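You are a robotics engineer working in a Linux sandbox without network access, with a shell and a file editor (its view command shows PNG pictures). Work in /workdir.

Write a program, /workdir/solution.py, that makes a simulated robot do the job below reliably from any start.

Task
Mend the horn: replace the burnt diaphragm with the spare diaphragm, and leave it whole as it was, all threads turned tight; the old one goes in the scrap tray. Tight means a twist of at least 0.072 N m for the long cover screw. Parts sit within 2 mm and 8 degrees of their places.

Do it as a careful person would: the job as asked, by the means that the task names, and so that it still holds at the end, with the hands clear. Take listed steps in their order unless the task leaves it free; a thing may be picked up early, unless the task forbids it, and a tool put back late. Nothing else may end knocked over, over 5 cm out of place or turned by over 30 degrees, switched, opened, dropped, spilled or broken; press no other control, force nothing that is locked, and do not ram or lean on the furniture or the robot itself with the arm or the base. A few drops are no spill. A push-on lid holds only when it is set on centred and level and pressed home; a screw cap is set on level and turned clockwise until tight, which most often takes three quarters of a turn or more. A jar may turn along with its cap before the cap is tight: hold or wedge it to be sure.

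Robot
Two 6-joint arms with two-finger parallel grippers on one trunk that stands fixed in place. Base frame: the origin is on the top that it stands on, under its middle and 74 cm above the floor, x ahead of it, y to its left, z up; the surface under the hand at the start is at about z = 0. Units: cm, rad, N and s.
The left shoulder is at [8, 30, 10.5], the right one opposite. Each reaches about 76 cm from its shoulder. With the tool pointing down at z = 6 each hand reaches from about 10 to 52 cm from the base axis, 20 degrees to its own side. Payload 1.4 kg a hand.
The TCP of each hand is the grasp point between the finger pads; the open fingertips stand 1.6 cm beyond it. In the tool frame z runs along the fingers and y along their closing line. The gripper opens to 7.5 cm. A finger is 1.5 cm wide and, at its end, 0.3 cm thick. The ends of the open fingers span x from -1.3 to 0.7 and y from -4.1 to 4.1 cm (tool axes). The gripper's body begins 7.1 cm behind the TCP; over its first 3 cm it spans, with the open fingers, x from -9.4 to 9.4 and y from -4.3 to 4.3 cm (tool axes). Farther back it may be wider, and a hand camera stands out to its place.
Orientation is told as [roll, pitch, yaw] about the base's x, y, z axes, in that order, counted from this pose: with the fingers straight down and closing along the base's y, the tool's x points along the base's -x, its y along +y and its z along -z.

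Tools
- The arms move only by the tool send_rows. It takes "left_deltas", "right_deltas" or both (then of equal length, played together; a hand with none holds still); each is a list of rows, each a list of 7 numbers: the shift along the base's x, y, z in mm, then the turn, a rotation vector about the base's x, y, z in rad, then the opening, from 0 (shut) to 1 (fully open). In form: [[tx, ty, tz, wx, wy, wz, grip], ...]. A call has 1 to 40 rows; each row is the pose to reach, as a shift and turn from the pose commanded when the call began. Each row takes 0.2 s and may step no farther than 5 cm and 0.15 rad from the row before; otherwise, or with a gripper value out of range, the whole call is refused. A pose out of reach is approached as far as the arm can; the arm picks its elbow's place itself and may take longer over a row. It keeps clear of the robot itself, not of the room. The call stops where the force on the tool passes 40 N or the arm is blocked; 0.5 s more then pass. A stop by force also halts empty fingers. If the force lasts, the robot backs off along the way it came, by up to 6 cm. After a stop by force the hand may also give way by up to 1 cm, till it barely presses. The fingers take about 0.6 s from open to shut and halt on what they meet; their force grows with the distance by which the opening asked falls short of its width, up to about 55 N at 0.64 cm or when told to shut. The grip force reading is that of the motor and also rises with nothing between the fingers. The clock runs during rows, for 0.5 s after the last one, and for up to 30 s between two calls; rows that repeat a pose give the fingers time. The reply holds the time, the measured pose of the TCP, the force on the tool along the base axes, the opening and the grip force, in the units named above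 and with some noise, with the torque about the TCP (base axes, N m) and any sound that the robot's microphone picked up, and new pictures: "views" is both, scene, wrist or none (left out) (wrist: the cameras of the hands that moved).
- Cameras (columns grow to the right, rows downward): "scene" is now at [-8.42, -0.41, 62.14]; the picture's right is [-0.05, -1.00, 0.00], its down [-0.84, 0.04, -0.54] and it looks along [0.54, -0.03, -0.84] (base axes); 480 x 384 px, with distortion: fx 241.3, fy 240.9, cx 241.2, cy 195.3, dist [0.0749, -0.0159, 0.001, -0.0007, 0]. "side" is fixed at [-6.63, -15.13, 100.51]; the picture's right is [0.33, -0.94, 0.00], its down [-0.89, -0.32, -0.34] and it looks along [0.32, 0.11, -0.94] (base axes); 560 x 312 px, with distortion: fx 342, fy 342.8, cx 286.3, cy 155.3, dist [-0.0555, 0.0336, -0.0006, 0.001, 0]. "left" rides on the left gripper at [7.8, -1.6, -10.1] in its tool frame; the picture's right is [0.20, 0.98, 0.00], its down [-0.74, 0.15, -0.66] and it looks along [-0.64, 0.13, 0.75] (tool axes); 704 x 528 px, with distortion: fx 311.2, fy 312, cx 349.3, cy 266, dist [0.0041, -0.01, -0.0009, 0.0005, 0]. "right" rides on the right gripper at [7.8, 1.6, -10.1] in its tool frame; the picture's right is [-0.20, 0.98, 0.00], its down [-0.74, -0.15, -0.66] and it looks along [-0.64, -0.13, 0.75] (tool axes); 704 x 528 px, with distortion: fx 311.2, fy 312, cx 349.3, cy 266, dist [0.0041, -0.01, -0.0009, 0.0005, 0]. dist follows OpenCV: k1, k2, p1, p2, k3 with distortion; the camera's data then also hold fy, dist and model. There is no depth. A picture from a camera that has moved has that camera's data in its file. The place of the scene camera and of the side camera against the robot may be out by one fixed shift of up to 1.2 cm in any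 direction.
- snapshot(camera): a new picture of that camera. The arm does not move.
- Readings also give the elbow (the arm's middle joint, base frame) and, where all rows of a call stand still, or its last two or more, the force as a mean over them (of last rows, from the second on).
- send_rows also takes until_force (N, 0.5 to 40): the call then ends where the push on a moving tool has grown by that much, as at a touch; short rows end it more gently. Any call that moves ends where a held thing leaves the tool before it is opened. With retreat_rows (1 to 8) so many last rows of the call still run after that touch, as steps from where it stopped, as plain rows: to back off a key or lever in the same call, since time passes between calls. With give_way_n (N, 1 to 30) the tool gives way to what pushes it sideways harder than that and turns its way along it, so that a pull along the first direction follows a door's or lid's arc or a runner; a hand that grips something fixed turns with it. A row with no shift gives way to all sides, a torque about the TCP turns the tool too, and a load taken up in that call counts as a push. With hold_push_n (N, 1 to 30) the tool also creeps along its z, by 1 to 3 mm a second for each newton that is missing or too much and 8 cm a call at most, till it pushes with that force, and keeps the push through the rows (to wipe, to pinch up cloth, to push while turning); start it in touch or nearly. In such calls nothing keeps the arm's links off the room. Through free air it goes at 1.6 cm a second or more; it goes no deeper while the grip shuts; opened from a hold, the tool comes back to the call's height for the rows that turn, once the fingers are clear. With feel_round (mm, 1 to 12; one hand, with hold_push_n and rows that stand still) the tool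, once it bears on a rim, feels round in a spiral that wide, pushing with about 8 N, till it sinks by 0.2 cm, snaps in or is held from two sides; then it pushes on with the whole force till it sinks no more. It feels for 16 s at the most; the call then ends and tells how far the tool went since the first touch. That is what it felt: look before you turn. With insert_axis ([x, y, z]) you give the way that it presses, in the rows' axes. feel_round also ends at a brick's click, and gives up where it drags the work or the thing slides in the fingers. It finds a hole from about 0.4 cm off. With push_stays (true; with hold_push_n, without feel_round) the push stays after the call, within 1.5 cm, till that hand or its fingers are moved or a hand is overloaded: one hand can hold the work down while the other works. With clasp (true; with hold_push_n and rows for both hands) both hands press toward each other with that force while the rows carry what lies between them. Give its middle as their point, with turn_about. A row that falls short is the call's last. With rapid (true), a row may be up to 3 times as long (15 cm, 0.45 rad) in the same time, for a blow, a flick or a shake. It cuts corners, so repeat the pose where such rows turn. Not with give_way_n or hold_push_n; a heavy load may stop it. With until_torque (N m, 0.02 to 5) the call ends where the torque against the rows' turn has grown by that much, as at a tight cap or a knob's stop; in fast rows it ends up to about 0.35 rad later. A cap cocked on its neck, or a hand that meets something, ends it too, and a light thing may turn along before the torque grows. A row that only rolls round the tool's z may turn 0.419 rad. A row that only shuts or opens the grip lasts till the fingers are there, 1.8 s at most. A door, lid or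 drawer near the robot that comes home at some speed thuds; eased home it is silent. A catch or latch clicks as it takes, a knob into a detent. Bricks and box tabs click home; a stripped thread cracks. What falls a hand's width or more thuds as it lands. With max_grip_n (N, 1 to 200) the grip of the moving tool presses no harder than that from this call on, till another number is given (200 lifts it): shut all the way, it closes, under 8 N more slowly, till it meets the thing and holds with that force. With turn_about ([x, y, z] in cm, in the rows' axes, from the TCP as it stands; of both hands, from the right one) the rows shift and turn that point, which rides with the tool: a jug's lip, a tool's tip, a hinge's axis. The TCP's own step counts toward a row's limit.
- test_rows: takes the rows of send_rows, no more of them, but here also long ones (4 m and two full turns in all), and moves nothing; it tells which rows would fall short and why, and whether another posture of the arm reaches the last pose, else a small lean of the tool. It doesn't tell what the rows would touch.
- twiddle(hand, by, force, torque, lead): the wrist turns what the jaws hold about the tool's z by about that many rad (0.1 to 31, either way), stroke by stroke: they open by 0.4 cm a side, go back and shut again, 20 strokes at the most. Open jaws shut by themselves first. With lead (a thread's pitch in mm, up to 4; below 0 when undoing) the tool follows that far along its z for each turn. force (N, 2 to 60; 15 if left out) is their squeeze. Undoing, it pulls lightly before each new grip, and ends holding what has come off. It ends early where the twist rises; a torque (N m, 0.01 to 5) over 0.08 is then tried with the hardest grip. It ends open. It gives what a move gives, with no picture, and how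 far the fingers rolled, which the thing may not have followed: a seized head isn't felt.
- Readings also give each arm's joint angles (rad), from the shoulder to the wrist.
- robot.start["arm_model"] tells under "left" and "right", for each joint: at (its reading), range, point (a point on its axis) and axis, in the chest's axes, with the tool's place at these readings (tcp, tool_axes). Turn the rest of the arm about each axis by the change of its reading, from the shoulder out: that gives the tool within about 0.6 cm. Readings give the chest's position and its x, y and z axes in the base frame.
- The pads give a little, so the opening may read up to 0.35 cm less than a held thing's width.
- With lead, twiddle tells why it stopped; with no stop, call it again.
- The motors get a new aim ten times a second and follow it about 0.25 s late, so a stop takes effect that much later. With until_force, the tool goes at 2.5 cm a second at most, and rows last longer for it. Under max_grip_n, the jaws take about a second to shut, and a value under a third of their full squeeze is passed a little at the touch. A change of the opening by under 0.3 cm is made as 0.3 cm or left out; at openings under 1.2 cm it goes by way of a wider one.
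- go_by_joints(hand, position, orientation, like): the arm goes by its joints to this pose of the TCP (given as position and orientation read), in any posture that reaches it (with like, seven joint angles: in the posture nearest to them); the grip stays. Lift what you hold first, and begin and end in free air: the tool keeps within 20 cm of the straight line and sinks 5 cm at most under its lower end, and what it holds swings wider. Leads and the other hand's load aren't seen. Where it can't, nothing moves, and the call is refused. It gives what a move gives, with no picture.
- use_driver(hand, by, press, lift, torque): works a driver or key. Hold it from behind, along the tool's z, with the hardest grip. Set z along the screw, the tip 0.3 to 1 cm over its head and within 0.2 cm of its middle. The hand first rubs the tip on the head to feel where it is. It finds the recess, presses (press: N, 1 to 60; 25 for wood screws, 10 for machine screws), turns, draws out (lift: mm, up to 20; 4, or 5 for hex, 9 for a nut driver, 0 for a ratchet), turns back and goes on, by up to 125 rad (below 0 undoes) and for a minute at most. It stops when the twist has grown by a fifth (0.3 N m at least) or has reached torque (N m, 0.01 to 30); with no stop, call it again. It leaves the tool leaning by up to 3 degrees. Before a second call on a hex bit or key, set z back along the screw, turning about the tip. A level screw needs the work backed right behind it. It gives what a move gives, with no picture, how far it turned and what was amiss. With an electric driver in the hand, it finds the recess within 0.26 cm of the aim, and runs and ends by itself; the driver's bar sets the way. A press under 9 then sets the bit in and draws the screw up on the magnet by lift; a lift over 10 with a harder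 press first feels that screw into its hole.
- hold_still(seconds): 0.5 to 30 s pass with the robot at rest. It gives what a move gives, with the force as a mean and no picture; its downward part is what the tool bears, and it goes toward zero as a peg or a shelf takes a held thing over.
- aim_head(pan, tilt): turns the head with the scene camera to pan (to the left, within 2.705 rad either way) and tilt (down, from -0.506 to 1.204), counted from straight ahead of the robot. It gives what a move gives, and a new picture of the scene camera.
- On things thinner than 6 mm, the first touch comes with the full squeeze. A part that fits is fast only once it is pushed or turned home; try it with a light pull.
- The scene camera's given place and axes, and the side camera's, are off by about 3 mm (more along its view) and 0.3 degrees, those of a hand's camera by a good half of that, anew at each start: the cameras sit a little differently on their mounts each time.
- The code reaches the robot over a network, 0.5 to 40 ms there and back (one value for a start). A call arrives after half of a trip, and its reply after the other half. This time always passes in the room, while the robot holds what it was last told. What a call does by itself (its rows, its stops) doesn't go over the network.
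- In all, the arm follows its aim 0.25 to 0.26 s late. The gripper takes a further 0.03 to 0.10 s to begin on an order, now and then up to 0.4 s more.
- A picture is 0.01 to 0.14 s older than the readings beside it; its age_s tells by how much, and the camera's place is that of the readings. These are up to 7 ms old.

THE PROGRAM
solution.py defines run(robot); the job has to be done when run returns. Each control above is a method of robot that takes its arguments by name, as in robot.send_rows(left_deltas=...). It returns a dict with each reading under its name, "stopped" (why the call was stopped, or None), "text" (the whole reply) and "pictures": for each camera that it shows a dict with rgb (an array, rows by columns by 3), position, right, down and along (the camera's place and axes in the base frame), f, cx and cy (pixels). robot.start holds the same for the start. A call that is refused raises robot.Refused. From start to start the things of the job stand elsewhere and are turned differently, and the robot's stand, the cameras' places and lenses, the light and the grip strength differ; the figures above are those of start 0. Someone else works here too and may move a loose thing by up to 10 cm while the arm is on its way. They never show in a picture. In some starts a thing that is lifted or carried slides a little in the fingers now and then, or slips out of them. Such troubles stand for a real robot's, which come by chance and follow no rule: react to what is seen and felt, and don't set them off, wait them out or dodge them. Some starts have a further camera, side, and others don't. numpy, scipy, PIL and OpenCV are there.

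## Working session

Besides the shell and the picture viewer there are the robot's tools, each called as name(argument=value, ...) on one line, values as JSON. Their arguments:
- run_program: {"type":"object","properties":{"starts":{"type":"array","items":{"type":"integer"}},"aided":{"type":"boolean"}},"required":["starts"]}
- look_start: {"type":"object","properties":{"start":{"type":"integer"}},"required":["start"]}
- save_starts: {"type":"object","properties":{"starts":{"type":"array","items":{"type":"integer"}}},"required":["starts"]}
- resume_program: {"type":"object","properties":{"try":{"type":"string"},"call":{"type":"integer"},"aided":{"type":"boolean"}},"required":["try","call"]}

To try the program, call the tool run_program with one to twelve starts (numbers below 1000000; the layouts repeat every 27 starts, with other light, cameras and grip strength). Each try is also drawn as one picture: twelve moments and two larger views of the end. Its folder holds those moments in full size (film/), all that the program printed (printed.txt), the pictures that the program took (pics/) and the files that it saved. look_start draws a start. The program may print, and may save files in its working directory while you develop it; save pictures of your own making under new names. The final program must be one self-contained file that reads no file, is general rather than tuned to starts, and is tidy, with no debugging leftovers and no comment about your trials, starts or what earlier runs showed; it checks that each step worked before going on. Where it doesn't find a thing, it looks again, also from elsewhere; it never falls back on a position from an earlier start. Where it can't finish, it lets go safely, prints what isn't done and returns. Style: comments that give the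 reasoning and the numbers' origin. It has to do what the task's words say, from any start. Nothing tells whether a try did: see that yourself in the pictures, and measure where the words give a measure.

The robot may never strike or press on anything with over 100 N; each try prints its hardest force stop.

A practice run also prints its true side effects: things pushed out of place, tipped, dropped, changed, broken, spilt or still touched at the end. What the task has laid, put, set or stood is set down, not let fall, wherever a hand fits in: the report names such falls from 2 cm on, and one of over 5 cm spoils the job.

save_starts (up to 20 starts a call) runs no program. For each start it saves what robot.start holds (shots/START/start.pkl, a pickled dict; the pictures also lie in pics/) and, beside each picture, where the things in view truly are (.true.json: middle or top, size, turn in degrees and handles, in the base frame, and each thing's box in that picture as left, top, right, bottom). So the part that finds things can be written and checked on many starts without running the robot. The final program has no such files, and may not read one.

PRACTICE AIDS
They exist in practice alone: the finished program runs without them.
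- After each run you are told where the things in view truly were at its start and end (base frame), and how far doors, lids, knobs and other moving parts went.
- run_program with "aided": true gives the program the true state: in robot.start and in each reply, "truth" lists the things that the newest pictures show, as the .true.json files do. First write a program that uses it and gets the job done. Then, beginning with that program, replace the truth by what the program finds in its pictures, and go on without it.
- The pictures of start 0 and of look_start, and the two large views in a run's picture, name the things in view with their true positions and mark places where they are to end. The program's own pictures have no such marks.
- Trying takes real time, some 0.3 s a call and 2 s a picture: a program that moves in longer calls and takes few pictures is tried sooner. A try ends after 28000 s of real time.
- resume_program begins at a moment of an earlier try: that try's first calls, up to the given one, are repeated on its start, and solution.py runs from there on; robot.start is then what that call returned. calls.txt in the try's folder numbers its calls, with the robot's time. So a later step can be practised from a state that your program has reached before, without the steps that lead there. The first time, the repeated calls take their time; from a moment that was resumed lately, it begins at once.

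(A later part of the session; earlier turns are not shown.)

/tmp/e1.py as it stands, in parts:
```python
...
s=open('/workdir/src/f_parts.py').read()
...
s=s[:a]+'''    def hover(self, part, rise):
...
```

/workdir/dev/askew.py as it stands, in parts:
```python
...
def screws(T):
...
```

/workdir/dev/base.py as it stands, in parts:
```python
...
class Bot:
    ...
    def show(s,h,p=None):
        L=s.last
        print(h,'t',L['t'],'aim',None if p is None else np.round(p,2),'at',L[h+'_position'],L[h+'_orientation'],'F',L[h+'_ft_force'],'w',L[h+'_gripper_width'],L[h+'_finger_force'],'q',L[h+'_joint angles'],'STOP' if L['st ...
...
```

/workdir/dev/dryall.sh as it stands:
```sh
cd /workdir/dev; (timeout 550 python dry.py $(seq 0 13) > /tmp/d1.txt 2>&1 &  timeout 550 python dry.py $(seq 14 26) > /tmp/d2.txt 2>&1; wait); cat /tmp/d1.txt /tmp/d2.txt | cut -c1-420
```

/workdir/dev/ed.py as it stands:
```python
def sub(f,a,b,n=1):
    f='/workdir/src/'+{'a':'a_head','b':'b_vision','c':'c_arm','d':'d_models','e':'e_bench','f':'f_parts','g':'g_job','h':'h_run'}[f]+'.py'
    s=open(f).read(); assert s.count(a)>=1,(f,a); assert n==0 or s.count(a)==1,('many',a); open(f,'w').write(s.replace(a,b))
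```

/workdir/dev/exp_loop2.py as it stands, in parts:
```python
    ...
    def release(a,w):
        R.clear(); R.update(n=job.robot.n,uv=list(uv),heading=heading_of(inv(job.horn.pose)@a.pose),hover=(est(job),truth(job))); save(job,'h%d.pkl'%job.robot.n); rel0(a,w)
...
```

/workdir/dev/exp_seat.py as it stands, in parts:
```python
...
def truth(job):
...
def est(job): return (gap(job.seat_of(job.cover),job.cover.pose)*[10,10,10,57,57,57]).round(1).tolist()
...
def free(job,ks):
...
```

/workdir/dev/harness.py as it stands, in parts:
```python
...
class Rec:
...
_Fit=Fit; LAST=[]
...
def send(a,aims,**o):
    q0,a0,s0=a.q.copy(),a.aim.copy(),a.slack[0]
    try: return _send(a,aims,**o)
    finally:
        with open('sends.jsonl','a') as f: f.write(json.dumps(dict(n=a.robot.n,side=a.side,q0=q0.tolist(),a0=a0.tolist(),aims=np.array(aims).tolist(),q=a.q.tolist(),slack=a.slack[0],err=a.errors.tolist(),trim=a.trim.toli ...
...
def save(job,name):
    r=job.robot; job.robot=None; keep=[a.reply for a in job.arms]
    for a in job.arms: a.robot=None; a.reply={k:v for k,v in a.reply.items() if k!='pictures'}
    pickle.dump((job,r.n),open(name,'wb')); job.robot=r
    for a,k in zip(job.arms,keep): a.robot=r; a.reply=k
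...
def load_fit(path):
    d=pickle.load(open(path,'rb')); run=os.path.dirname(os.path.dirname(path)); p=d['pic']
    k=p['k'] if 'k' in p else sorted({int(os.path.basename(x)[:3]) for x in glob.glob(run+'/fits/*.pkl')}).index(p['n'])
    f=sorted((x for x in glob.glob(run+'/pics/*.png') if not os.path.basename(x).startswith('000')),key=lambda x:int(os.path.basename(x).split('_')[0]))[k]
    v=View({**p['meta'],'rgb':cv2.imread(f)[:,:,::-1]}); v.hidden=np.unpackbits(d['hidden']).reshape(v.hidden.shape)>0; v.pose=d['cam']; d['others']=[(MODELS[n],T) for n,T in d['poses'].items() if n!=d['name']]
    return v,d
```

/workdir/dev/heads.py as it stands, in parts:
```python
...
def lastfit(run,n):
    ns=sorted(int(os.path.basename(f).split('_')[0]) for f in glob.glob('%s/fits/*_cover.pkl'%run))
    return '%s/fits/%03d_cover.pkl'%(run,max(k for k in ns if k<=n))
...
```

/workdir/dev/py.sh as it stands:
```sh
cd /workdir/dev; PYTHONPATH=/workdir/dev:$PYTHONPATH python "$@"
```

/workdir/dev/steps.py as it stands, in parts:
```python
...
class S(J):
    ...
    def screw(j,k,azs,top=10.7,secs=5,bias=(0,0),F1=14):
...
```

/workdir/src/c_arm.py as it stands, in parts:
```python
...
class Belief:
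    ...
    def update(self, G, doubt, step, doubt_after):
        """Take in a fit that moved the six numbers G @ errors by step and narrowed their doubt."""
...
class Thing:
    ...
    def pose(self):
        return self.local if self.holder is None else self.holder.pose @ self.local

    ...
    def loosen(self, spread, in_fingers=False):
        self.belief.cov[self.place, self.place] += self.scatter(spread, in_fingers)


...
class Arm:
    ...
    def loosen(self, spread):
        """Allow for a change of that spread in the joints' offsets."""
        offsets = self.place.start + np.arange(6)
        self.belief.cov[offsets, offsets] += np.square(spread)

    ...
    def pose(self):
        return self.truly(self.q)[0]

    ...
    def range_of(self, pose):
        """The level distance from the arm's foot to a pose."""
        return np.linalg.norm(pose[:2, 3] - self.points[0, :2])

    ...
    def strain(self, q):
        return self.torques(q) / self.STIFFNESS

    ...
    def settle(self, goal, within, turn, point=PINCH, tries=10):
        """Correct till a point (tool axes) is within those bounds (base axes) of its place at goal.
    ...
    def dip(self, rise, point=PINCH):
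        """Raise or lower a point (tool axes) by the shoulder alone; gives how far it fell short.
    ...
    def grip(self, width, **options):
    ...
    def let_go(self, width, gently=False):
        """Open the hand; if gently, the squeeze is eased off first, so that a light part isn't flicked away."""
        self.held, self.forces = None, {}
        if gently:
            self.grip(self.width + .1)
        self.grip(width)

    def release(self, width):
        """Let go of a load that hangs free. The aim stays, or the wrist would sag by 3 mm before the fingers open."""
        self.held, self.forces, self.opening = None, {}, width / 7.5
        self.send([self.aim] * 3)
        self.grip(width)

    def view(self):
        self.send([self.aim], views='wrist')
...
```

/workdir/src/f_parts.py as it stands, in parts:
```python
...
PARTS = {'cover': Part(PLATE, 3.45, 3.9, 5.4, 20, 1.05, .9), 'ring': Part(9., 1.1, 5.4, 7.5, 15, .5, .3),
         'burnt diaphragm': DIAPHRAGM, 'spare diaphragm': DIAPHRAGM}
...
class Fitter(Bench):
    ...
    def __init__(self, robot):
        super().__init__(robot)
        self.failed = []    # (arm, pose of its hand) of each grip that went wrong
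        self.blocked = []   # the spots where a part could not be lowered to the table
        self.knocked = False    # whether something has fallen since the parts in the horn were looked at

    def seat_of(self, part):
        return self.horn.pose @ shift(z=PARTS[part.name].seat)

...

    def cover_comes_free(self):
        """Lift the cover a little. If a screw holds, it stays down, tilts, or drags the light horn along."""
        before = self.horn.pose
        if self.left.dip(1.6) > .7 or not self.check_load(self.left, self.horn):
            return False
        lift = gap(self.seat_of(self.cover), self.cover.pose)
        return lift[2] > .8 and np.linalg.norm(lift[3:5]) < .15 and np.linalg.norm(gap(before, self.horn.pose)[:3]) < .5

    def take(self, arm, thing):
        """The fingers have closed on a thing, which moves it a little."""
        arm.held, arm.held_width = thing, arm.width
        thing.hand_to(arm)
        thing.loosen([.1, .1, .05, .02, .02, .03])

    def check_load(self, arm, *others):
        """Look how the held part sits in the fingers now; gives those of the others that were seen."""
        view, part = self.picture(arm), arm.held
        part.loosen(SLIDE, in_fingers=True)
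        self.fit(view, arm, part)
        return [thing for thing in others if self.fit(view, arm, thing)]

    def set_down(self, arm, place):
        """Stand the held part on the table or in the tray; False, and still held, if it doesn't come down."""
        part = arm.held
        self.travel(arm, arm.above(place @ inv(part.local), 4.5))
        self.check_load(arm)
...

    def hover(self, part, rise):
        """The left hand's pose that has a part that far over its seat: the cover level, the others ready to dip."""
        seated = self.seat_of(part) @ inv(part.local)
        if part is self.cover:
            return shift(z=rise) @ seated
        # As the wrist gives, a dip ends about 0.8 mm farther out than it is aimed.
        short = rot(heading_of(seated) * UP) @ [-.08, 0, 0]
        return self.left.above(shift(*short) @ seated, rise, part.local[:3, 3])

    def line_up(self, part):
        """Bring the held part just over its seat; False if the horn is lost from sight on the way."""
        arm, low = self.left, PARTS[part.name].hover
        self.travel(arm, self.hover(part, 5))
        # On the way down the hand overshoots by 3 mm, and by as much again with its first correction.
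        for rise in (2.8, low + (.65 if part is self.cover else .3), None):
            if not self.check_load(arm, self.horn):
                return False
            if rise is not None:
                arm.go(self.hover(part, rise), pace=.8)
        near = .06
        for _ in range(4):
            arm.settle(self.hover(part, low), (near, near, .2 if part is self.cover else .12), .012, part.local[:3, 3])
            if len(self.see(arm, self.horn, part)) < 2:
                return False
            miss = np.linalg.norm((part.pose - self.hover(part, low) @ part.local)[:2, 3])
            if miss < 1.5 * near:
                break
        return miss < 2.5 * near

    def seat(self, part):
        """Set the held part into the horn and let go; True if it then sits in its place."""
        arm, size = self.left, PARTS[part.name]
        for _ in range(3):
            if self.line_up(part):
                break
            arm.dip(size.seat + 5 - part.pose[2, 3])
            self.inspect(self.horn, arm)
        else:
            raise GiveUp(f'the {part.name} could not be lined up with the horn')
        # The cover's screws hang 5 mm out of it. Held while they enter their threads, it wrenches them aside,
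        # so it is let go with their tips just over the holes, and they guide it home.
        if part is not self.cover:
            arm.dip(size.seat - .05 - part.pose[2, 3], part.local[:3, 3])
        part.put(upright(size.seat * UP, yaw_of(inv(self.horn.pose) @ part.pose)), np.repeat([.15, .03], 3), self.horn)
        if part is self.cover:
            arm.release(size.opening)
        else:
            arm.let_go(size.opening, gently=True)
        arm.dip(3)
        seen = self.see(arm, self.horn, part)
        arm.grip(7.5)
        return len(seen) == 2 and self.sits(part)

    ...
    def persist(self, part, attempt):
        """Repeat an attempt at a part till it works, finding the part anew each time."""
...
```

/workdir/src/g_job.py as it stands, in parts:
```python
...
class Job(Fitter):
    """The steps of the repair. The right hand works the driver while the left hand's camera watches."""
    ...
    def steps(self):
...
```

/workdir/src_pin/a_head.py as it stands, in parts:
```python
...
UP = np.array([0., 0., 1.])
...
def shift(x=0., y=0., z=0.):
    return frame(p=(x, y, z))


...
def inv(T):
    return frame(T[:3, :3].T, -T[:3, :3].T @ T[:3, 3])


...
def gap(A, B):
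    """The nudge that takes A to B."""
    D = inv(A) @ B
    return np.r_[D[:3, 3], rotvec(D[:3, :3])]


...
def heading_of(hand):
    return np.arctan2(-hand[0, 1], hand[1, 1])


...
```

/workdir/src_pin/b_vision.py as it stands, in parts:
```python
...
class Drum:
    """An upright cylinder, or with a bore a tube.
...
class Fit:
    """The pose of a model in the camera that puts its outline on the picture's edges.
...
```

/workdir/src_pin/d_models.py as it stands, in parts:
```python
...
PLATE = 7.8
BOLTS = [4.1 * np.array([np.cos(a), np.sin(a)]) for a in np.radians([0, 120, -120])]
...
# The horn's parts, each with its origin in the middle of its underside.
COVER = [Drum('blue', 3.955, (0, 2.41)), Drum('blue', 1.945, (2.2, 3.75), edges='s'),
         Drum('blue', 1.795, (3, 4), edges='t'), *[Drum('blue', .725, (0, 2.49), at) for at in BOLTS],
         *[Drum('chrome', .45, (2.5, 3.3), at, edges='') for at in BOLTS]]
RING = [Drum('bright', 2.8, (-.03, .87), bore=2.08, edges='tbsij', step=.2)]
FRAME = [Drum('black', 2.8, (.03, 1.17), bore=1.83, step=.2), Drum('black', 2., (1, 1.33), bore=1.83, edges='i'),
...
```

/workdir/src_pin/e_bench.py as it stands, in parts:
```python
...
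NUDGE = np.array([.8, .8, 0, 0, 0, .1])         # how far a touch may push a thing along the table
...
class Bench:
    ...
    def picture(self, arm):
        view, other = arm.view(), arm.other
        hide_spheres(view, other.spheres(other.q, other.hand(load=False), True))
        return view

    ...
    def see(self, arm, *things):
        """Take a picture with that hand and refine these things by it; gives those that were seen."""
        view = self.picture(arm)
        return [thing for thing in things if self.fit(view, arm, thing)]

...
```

```bash
cd /workdir && cat > /tmp/e.py <<'E'
from ed import sub
sub('c','''    def release(self, width):
        """Let go of a load that hangs free. The aim stays, or the wrist would sag by 3 mm before the fingers open."""
        self.held, self.forces, self.opening = None, {}, width / 7.5
        self.send([self.aim] * 3)
        self.grip(width)

''','')
sub('d','''COVER = [Drum('blue', 3.955, (0, 2.41)), Drum('blue', 1.945, (2.2, 3.75), edges='s'),
         Drum('blue', 1.795, (3, 4), edges='t'), *[Drum('blue', .725, (0, 2.49), at) for at in BOLTS],
         *[Drum('chrome', .45, (2.5, 3.3), at, edges='') for at in BOLTS]]
''','''LUG = 2.49
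SHELL = [Drum('blue', 3.955, (0, 2.41)), Drum('blue', 1.945, (2.2, 3.75), edges='s'),
         Drum('blue', 1.795, (3, 4), edges='t'), *[Drum('blue', .725, (0, LUG), at) for at in BOLTS]]
COVER = [*SHELL, *[Drum('chrome', .45, (LUG, 3.3), at, edges='') for at in BOLTS]]
SCREW_HEAD = [Drum('bright', .45, (0, .3), step=.05), Drum('bright', .36, (.3, .4), edges='t', step=.05)]
''')
sub('f','''        self.knocked = False    # whether something has fallen since the parts in the horn were looked at
''','''        self.knocked = False    # whether something has fallen since the parts in the horn were looked at
        self.lifted = False     # whether the cover has been lifted before
''')
sub('f','''    def cover_comes_free(self):
        """Lift the cover a little. If a screw holds, it stays down, tilts, or drags the light horn along."""
        before = self.horn.pose
        if self.left.dip(1.6) > .7 or not self.check_load(self.left, self.horn):
            return False
        lift = gap(self.seat_of(self.cover), self.cover.pose)
        return lift[2] > .8 and np.linalg.norm(lift[3:5]) < .15 and np.linalg.norm(gap(before, self.horn.pose)[:3]) < .5
''','''    def cover_comes_free(self):
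        """Lift the cover a little. If a screw holds, it stays down, tilts, or drags the light horn along."""
        before, again, self.lifted = self.horn.pose, self.lifted, True
        risen = self.tug() if again else self.left.dip(1.6) < .7
        if not risen or not self.check_load(self.left, self.horn):
            return False
        lift = gap(self.seat_of(self.cover), self.cover.pose)
        smoothly = np.linalg.norm(lift[3:5]) < .15 and np.linalg.norm(gap(before, self.horn.pose)[:3]) < .5
        return lift[2] > .8 and (smoothly or again)

    def tug(self):
        """Pull on the cover till it rises. Screws that have dropped back into their threads hold with 4 to 9 N."""
        arm, start = self.left, self.left.q
        arm.grip(0, max_grip_n=50)
        for force in np.arange(1.5, 15, 1.5):
            arm.forces['tug'] = (self.cover.local[:3, 3], force * UP)
            arm.send([start + arm.trim + arm.strain(start)] * 3)
            risen = self.cover.pose[2, 3] > PLATE + 1.5
            if risen:
                break
        del arm.forces['tug']
        arm.grip(0, max_grip_n=PARTS['cover'].squeeze)
        self.horn.loosen(NUDGE)
        return risen
''')
sub('f','''    def hover(self, part, rise):
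        """The left hand's pose that has a part that far over its seat: the cover level, the others ready to dip."""
        seated = self.seat_of(part) @ inv(part.local)
''','''    def screw_play(self):
        """How far the held cover's screws hang off the middles of their lugs, on the mean of those that show."""
        view, offsets = self.picture(self.left), []
        self.fit(view, self.left, self.cover)
        # A head rests flat on its lug, whose bore is 1.1 mm wider all round than the screw.
        T, doubt = inv(self.left.mount) @ self.cover.local, np.diag(np.square([.05, .05, .01, .001, .001, .001]))
        for place in [T @ shift(*at, LUG) for at in BOLTS]:
            fit = Fit(view, SCREW_HEAD, place, doubt, [(SHELL, T)])
            if fit.share > .6 and fit.count > 40:
                offsets.append(gap(place, fit.pose)[:2].clip(-.11, .11))
        return np.mean(offsets, 0) if offsets else np.zeros(2)

    def hover(self, part, rise, aside=(0, 0)):
        """The left hand's pose that has a part that far over its seat: the cover level, the others ready to dip."""
        seated = self.seat_of(part) @ shift(*aside) @ inv(part.local)
''')
sub('f','''        near = .06
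        for _ in range(4):
            arm.settle(self.hover(part, low), (near, near, .2 if part is self.cover else .12), .012, part.local[:3, 3])
            if len(self.see(arm, self.horn, part)) < 2:
                return False
            miss = np.linalg.norm((part.pose - self.hover(part, low) @ part.local)[:2, 3])
            if miss < 1.5 * near:
                break
        return miss < 2.5 * near
''','''        # A screw that meets its hole a millimetre off may spring out, so the cover is aimed by its screws.
        aside, within = (-self.screw_play(), (.045, .045, .2)) if part is self.cover else ((0, 0), (.06, .06, .12))
        for _ in range(4):
            arm.settle(self.hover(part, low, aside), within, .012, part.local[:3, 3])
            if len(self.see(arm, self.horn, part)) < 2:
                return False
            miss = np.linalg.norm((part.pose - self.hover(part, low, aside) @ part.local)[:2, 3])
            if miss < 1.5 * within[0]:
                break
        return miss < .15
''')
sub('f','''        # The cover's screws hang 5 mm out of it. Held while they enter their threads, it wrenches them aside,
        # so it is let go with their tips just over the holes, and they guide it home.
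        if part is not self.cover:
            arm.dip(size.seat - .05 - part.pose[2, 3], part.local[:3, 3])
''','''        arm.dip(size.seat - .05 - part.pose[2, 3], part.local[:3, 3])
''')
sub('f','''        if part is self.cover:
            arm.release(size.opening)
        else:
            arm.let_go(size.opening, gently=True)
''','''        arm.let_go(size.opening, gently=True)
''')
E
bash dev/py.sh /tmp/e.py; cat > /tmp/y.py <<'E'
from heads import *
import harness
A=[];E=[]
for f in sorted(glob.glob('/workdir/runs/08[67]*/trials.jsonl')):
    run=os.path.dirname(f)
    for R in map(json.loads,open(f)):
        v,d=load_fit(lastfit(run,R['n'])); T=d['fit']; row=[]; E.append(R['end'][0])
        for at in BOLTS:
            g=T@shift(*at,LUG); F=harness._Fit(v,SCREW_HEAD,g,np.diag(np.square([.05,.05,.01,.001,.001,.001])),[(SHELL,T)]); row.append([*gap(g,F.pose)[:2]*10,F.share,F.count])
        A.append(row)
A=np.array(A); E=np.array(E)
for k in range(3): print(k,np.percentile(A[:,k,2],[0,2,10,50,90]).round(2),np.percentile(A[:,k,3],[0,2,10,50,90,100]),np.percentile(np.hypot(*A[:,k,:2].T),[10,50,90,97,100]).round(1))
ok=(A[:,1:,2]>.6).all(1); print(ok.mean(),np.sqrt((A[ok,1:,:2]**2).sum(2).mean()),np.sqrt((((A[ok,1,:2]-A[ok,2,:2])/2)**2).sum(1).mean()))
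print(np.sort(np.linalg.norm(E[:,:3],axis=1))[-25:].round(1),np.sort(np.linalg.norm(E[:,3:5],axis=1))[-12:].round(1))
E
bash dev/py.sh /tmp/y.py
```

```text
0 [0.   0.   0.   0.   0.74] [ 0.   0.   0.   0.  22.9 47. ] [0.  0.  0.3 0.6 0.9]
1 [0.21 0.56 0.69 0.79 0.89] [ 26.   67.8  84.   96.  108.  116. ] [0.2 0.6 0.9 1.1 1.2]
2 [0.36 0.4  0.71 0.82 0.89] [ 44.    49.18  67.   100.   110.   116.  ] [0.2 0.6 1.  1.3 1.5]
0.927536231884058 0.6635088594075115 0.4112730836143723
[2.8 3.  3.5 6.4 6.6 6.6 6.7 6.8 6.8 7.2 7.2 7.4 7.5 7.6 7.7 7.7 8.1 8.3 8.4 8.5 8.5 8.7 8.8 8.8 9.2] [6.2 6.3 6.3 6.3 6.4 6.4 6.5 6.6 6.6 6.7 7.2 7.3]
```

```bash
cd /workdir && cat > dev/exp_loop3.py <<'E'
import harness
from harness import *
from exp_seat import truth,est
def heads(job):
    """offsets (mm, horn axes) of the heads from their holes and in their lugs"""
    a=job.left; v=job.picture(a); job.fit(v,a,job.horn); job.fit(v,a,job.cover); T=inv(a.mount)@job.cover.local; H=inv(a.pose@a.mount)@job.horn.pose; out={}
    for k,at in enumerate(BOLTS):
        g=T@shift(*at,LUG); F=harness._Fit(v,SCREW_HEAD,g,np.diag(np.square([.05,.05,.01,.001,.001,.001])),[(SHELL,T)])
        if F.share>.6 and F.count>40: out[k]=(10*np.r_[(inv(H)@F.pose@shift(z=-3))[:2,3]-at,gap(g,F.pose)[:2]]).round(2).tolist()
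    return dict(est=est(job),heads=out,truth=truth(job),n=job.robot.n)
def run(robot,minutes,split=True):
    t0=time.time(); res=[]; R={}
    lu=Job.line_up
    def line_up(job,part):
        r=lu(job,part)
        if r and part is job.cover:
            a=job.left; R.clear(); R.update(hover=heads(job),heading=heading_of(inv(job.horn.pose)@a.pose),range=a.range_of(job.horn.pose)); save(job,'h%d.pkl'%job.robot.n)
            if split:
                a.dip(PLATE+.68-part.pose[2,3],part.local[:3,3]); R['blind']=est(job); R['low']=heads(job)
        return r
    Job.line_up=line_up
    sits0=Job.sits
    def sits(job,part):
        if part is job.cover and R:
            R['end']=est(job),truth(job); R['call']=job.robot.n; save(job,'t%d.pkl'%job.robot.n); res.append(dict(R))
            with open('trials.jsonl','a') as f: f.write(json.dumps(R)+'\n')
            R.clear(); return True
        return sits0(job,part)
    Job.sits=sits
    with open('log.txt','w',buffering=1) as f, contextlib.redirect_stdout(f):
        job=Job(Rec(robot))
        try:
            for k in (0,2,3,4): job.steps()[k][1]()
            while time.time()-t0<60*minutes:
                job.knocked=False
                job.persist(job.cover,job.install); e=res[-1]['end'][1]
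                if len(e['screws'])<3 or any(s[0]>.3 for s in e['screws'].values()): print('FAILED upset'); break
                job.persist(job.cover,job.park_part)
        except Exception as e: print('FAILED',repr(e),traceback.format_exc())
    print(len(res),[l[:40] for l in open('log.txt') if l.startswith('FAILED')])
E
cat > solution.py <<'E'
import sys; sys.path.insert(0,'/workdir/dev')
import exp_loop3
def run(robot):
    exp_loop3.run(robot,26)
E
cat dev/lib.py | head -20; bash dev/dryall.sh 2>&1 | tail -3
```

```text
import sys,glob,pickle,time,os,json
sys.path.insert(0,'/workdir/dev')
for _f in sorted(glob.glob('/workdir/src/[a-h]_*.py')): exec(compile(open(_f).read(),_f,'exec'))
np.set_printoptions(suppress=True,precision=2,linewidth=190)
def draw(v,Fs,sc=2,pad=25,flip=True):
    im=cv2.resize(np.clip(v.rgb[:,:,::-1]*np.where(v.hidden,.7,1.25)[...,None],0,255).astype(np.uint8),None,fx=sc,fy=sc,interpolation=cv2.INTER_CUBIC)
    al=[]
    for F in (Fs if isinstance(Fs,list) else [Fs]):
        if not hasattr(F,'points'): continue
        uv=v.pixel(apply(F.pose,F.points)); al.append(uv)
        for p,g in zip(uv,F.good): cv2.circle(im,tuple(np.round(((p+.5)*sc-.5)*16).astype(int)),14,(0,255,0) if g else (0,0,255),-1,cv2.LINE_AA,4)
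    if al:
        uv=np.vstack(al); lo=np.maximum((uv.min(0)-pad)*sc,0).astype(int); hi=((uv.max(0)+pad)*sc).astype(int)
        if (hi>lo+4).all() and lo[0]<im.shape[1] and lo[1]<im.shape[0]: im=im[lo[1]:hi[1],lo[0]:hi[0]]
    return np.ascontiguousarray(im[::-1,::-1] if flip else im)
def sheet(ims,path,cols=4,size=480,labels=None):
    rows=(len(ims)+cols-1)//cols; M=np.zeros((rows*size,cols*size,3),np.uint8)
    for k,i in enumerate(ims):
        s=size/max(i.shape[:2]); i=cv2.resize(i,None,fx=s,fy=s,interpolation=cv2.INTER_AREA if s<1 else cv2.INTER_CUBIC)[:size,:size].copy()
        if labels: cv2.putText(i,str(labels[k]),(3,14),0,.5,(0,255,255),1)
    rows = rows[(seen[:, 2] > 2) & view.shows(view.pixel(seen))]
                                   ^^^^^^^^^^
AttributeError: 'NoneType' object has no attribute 'shows'
```

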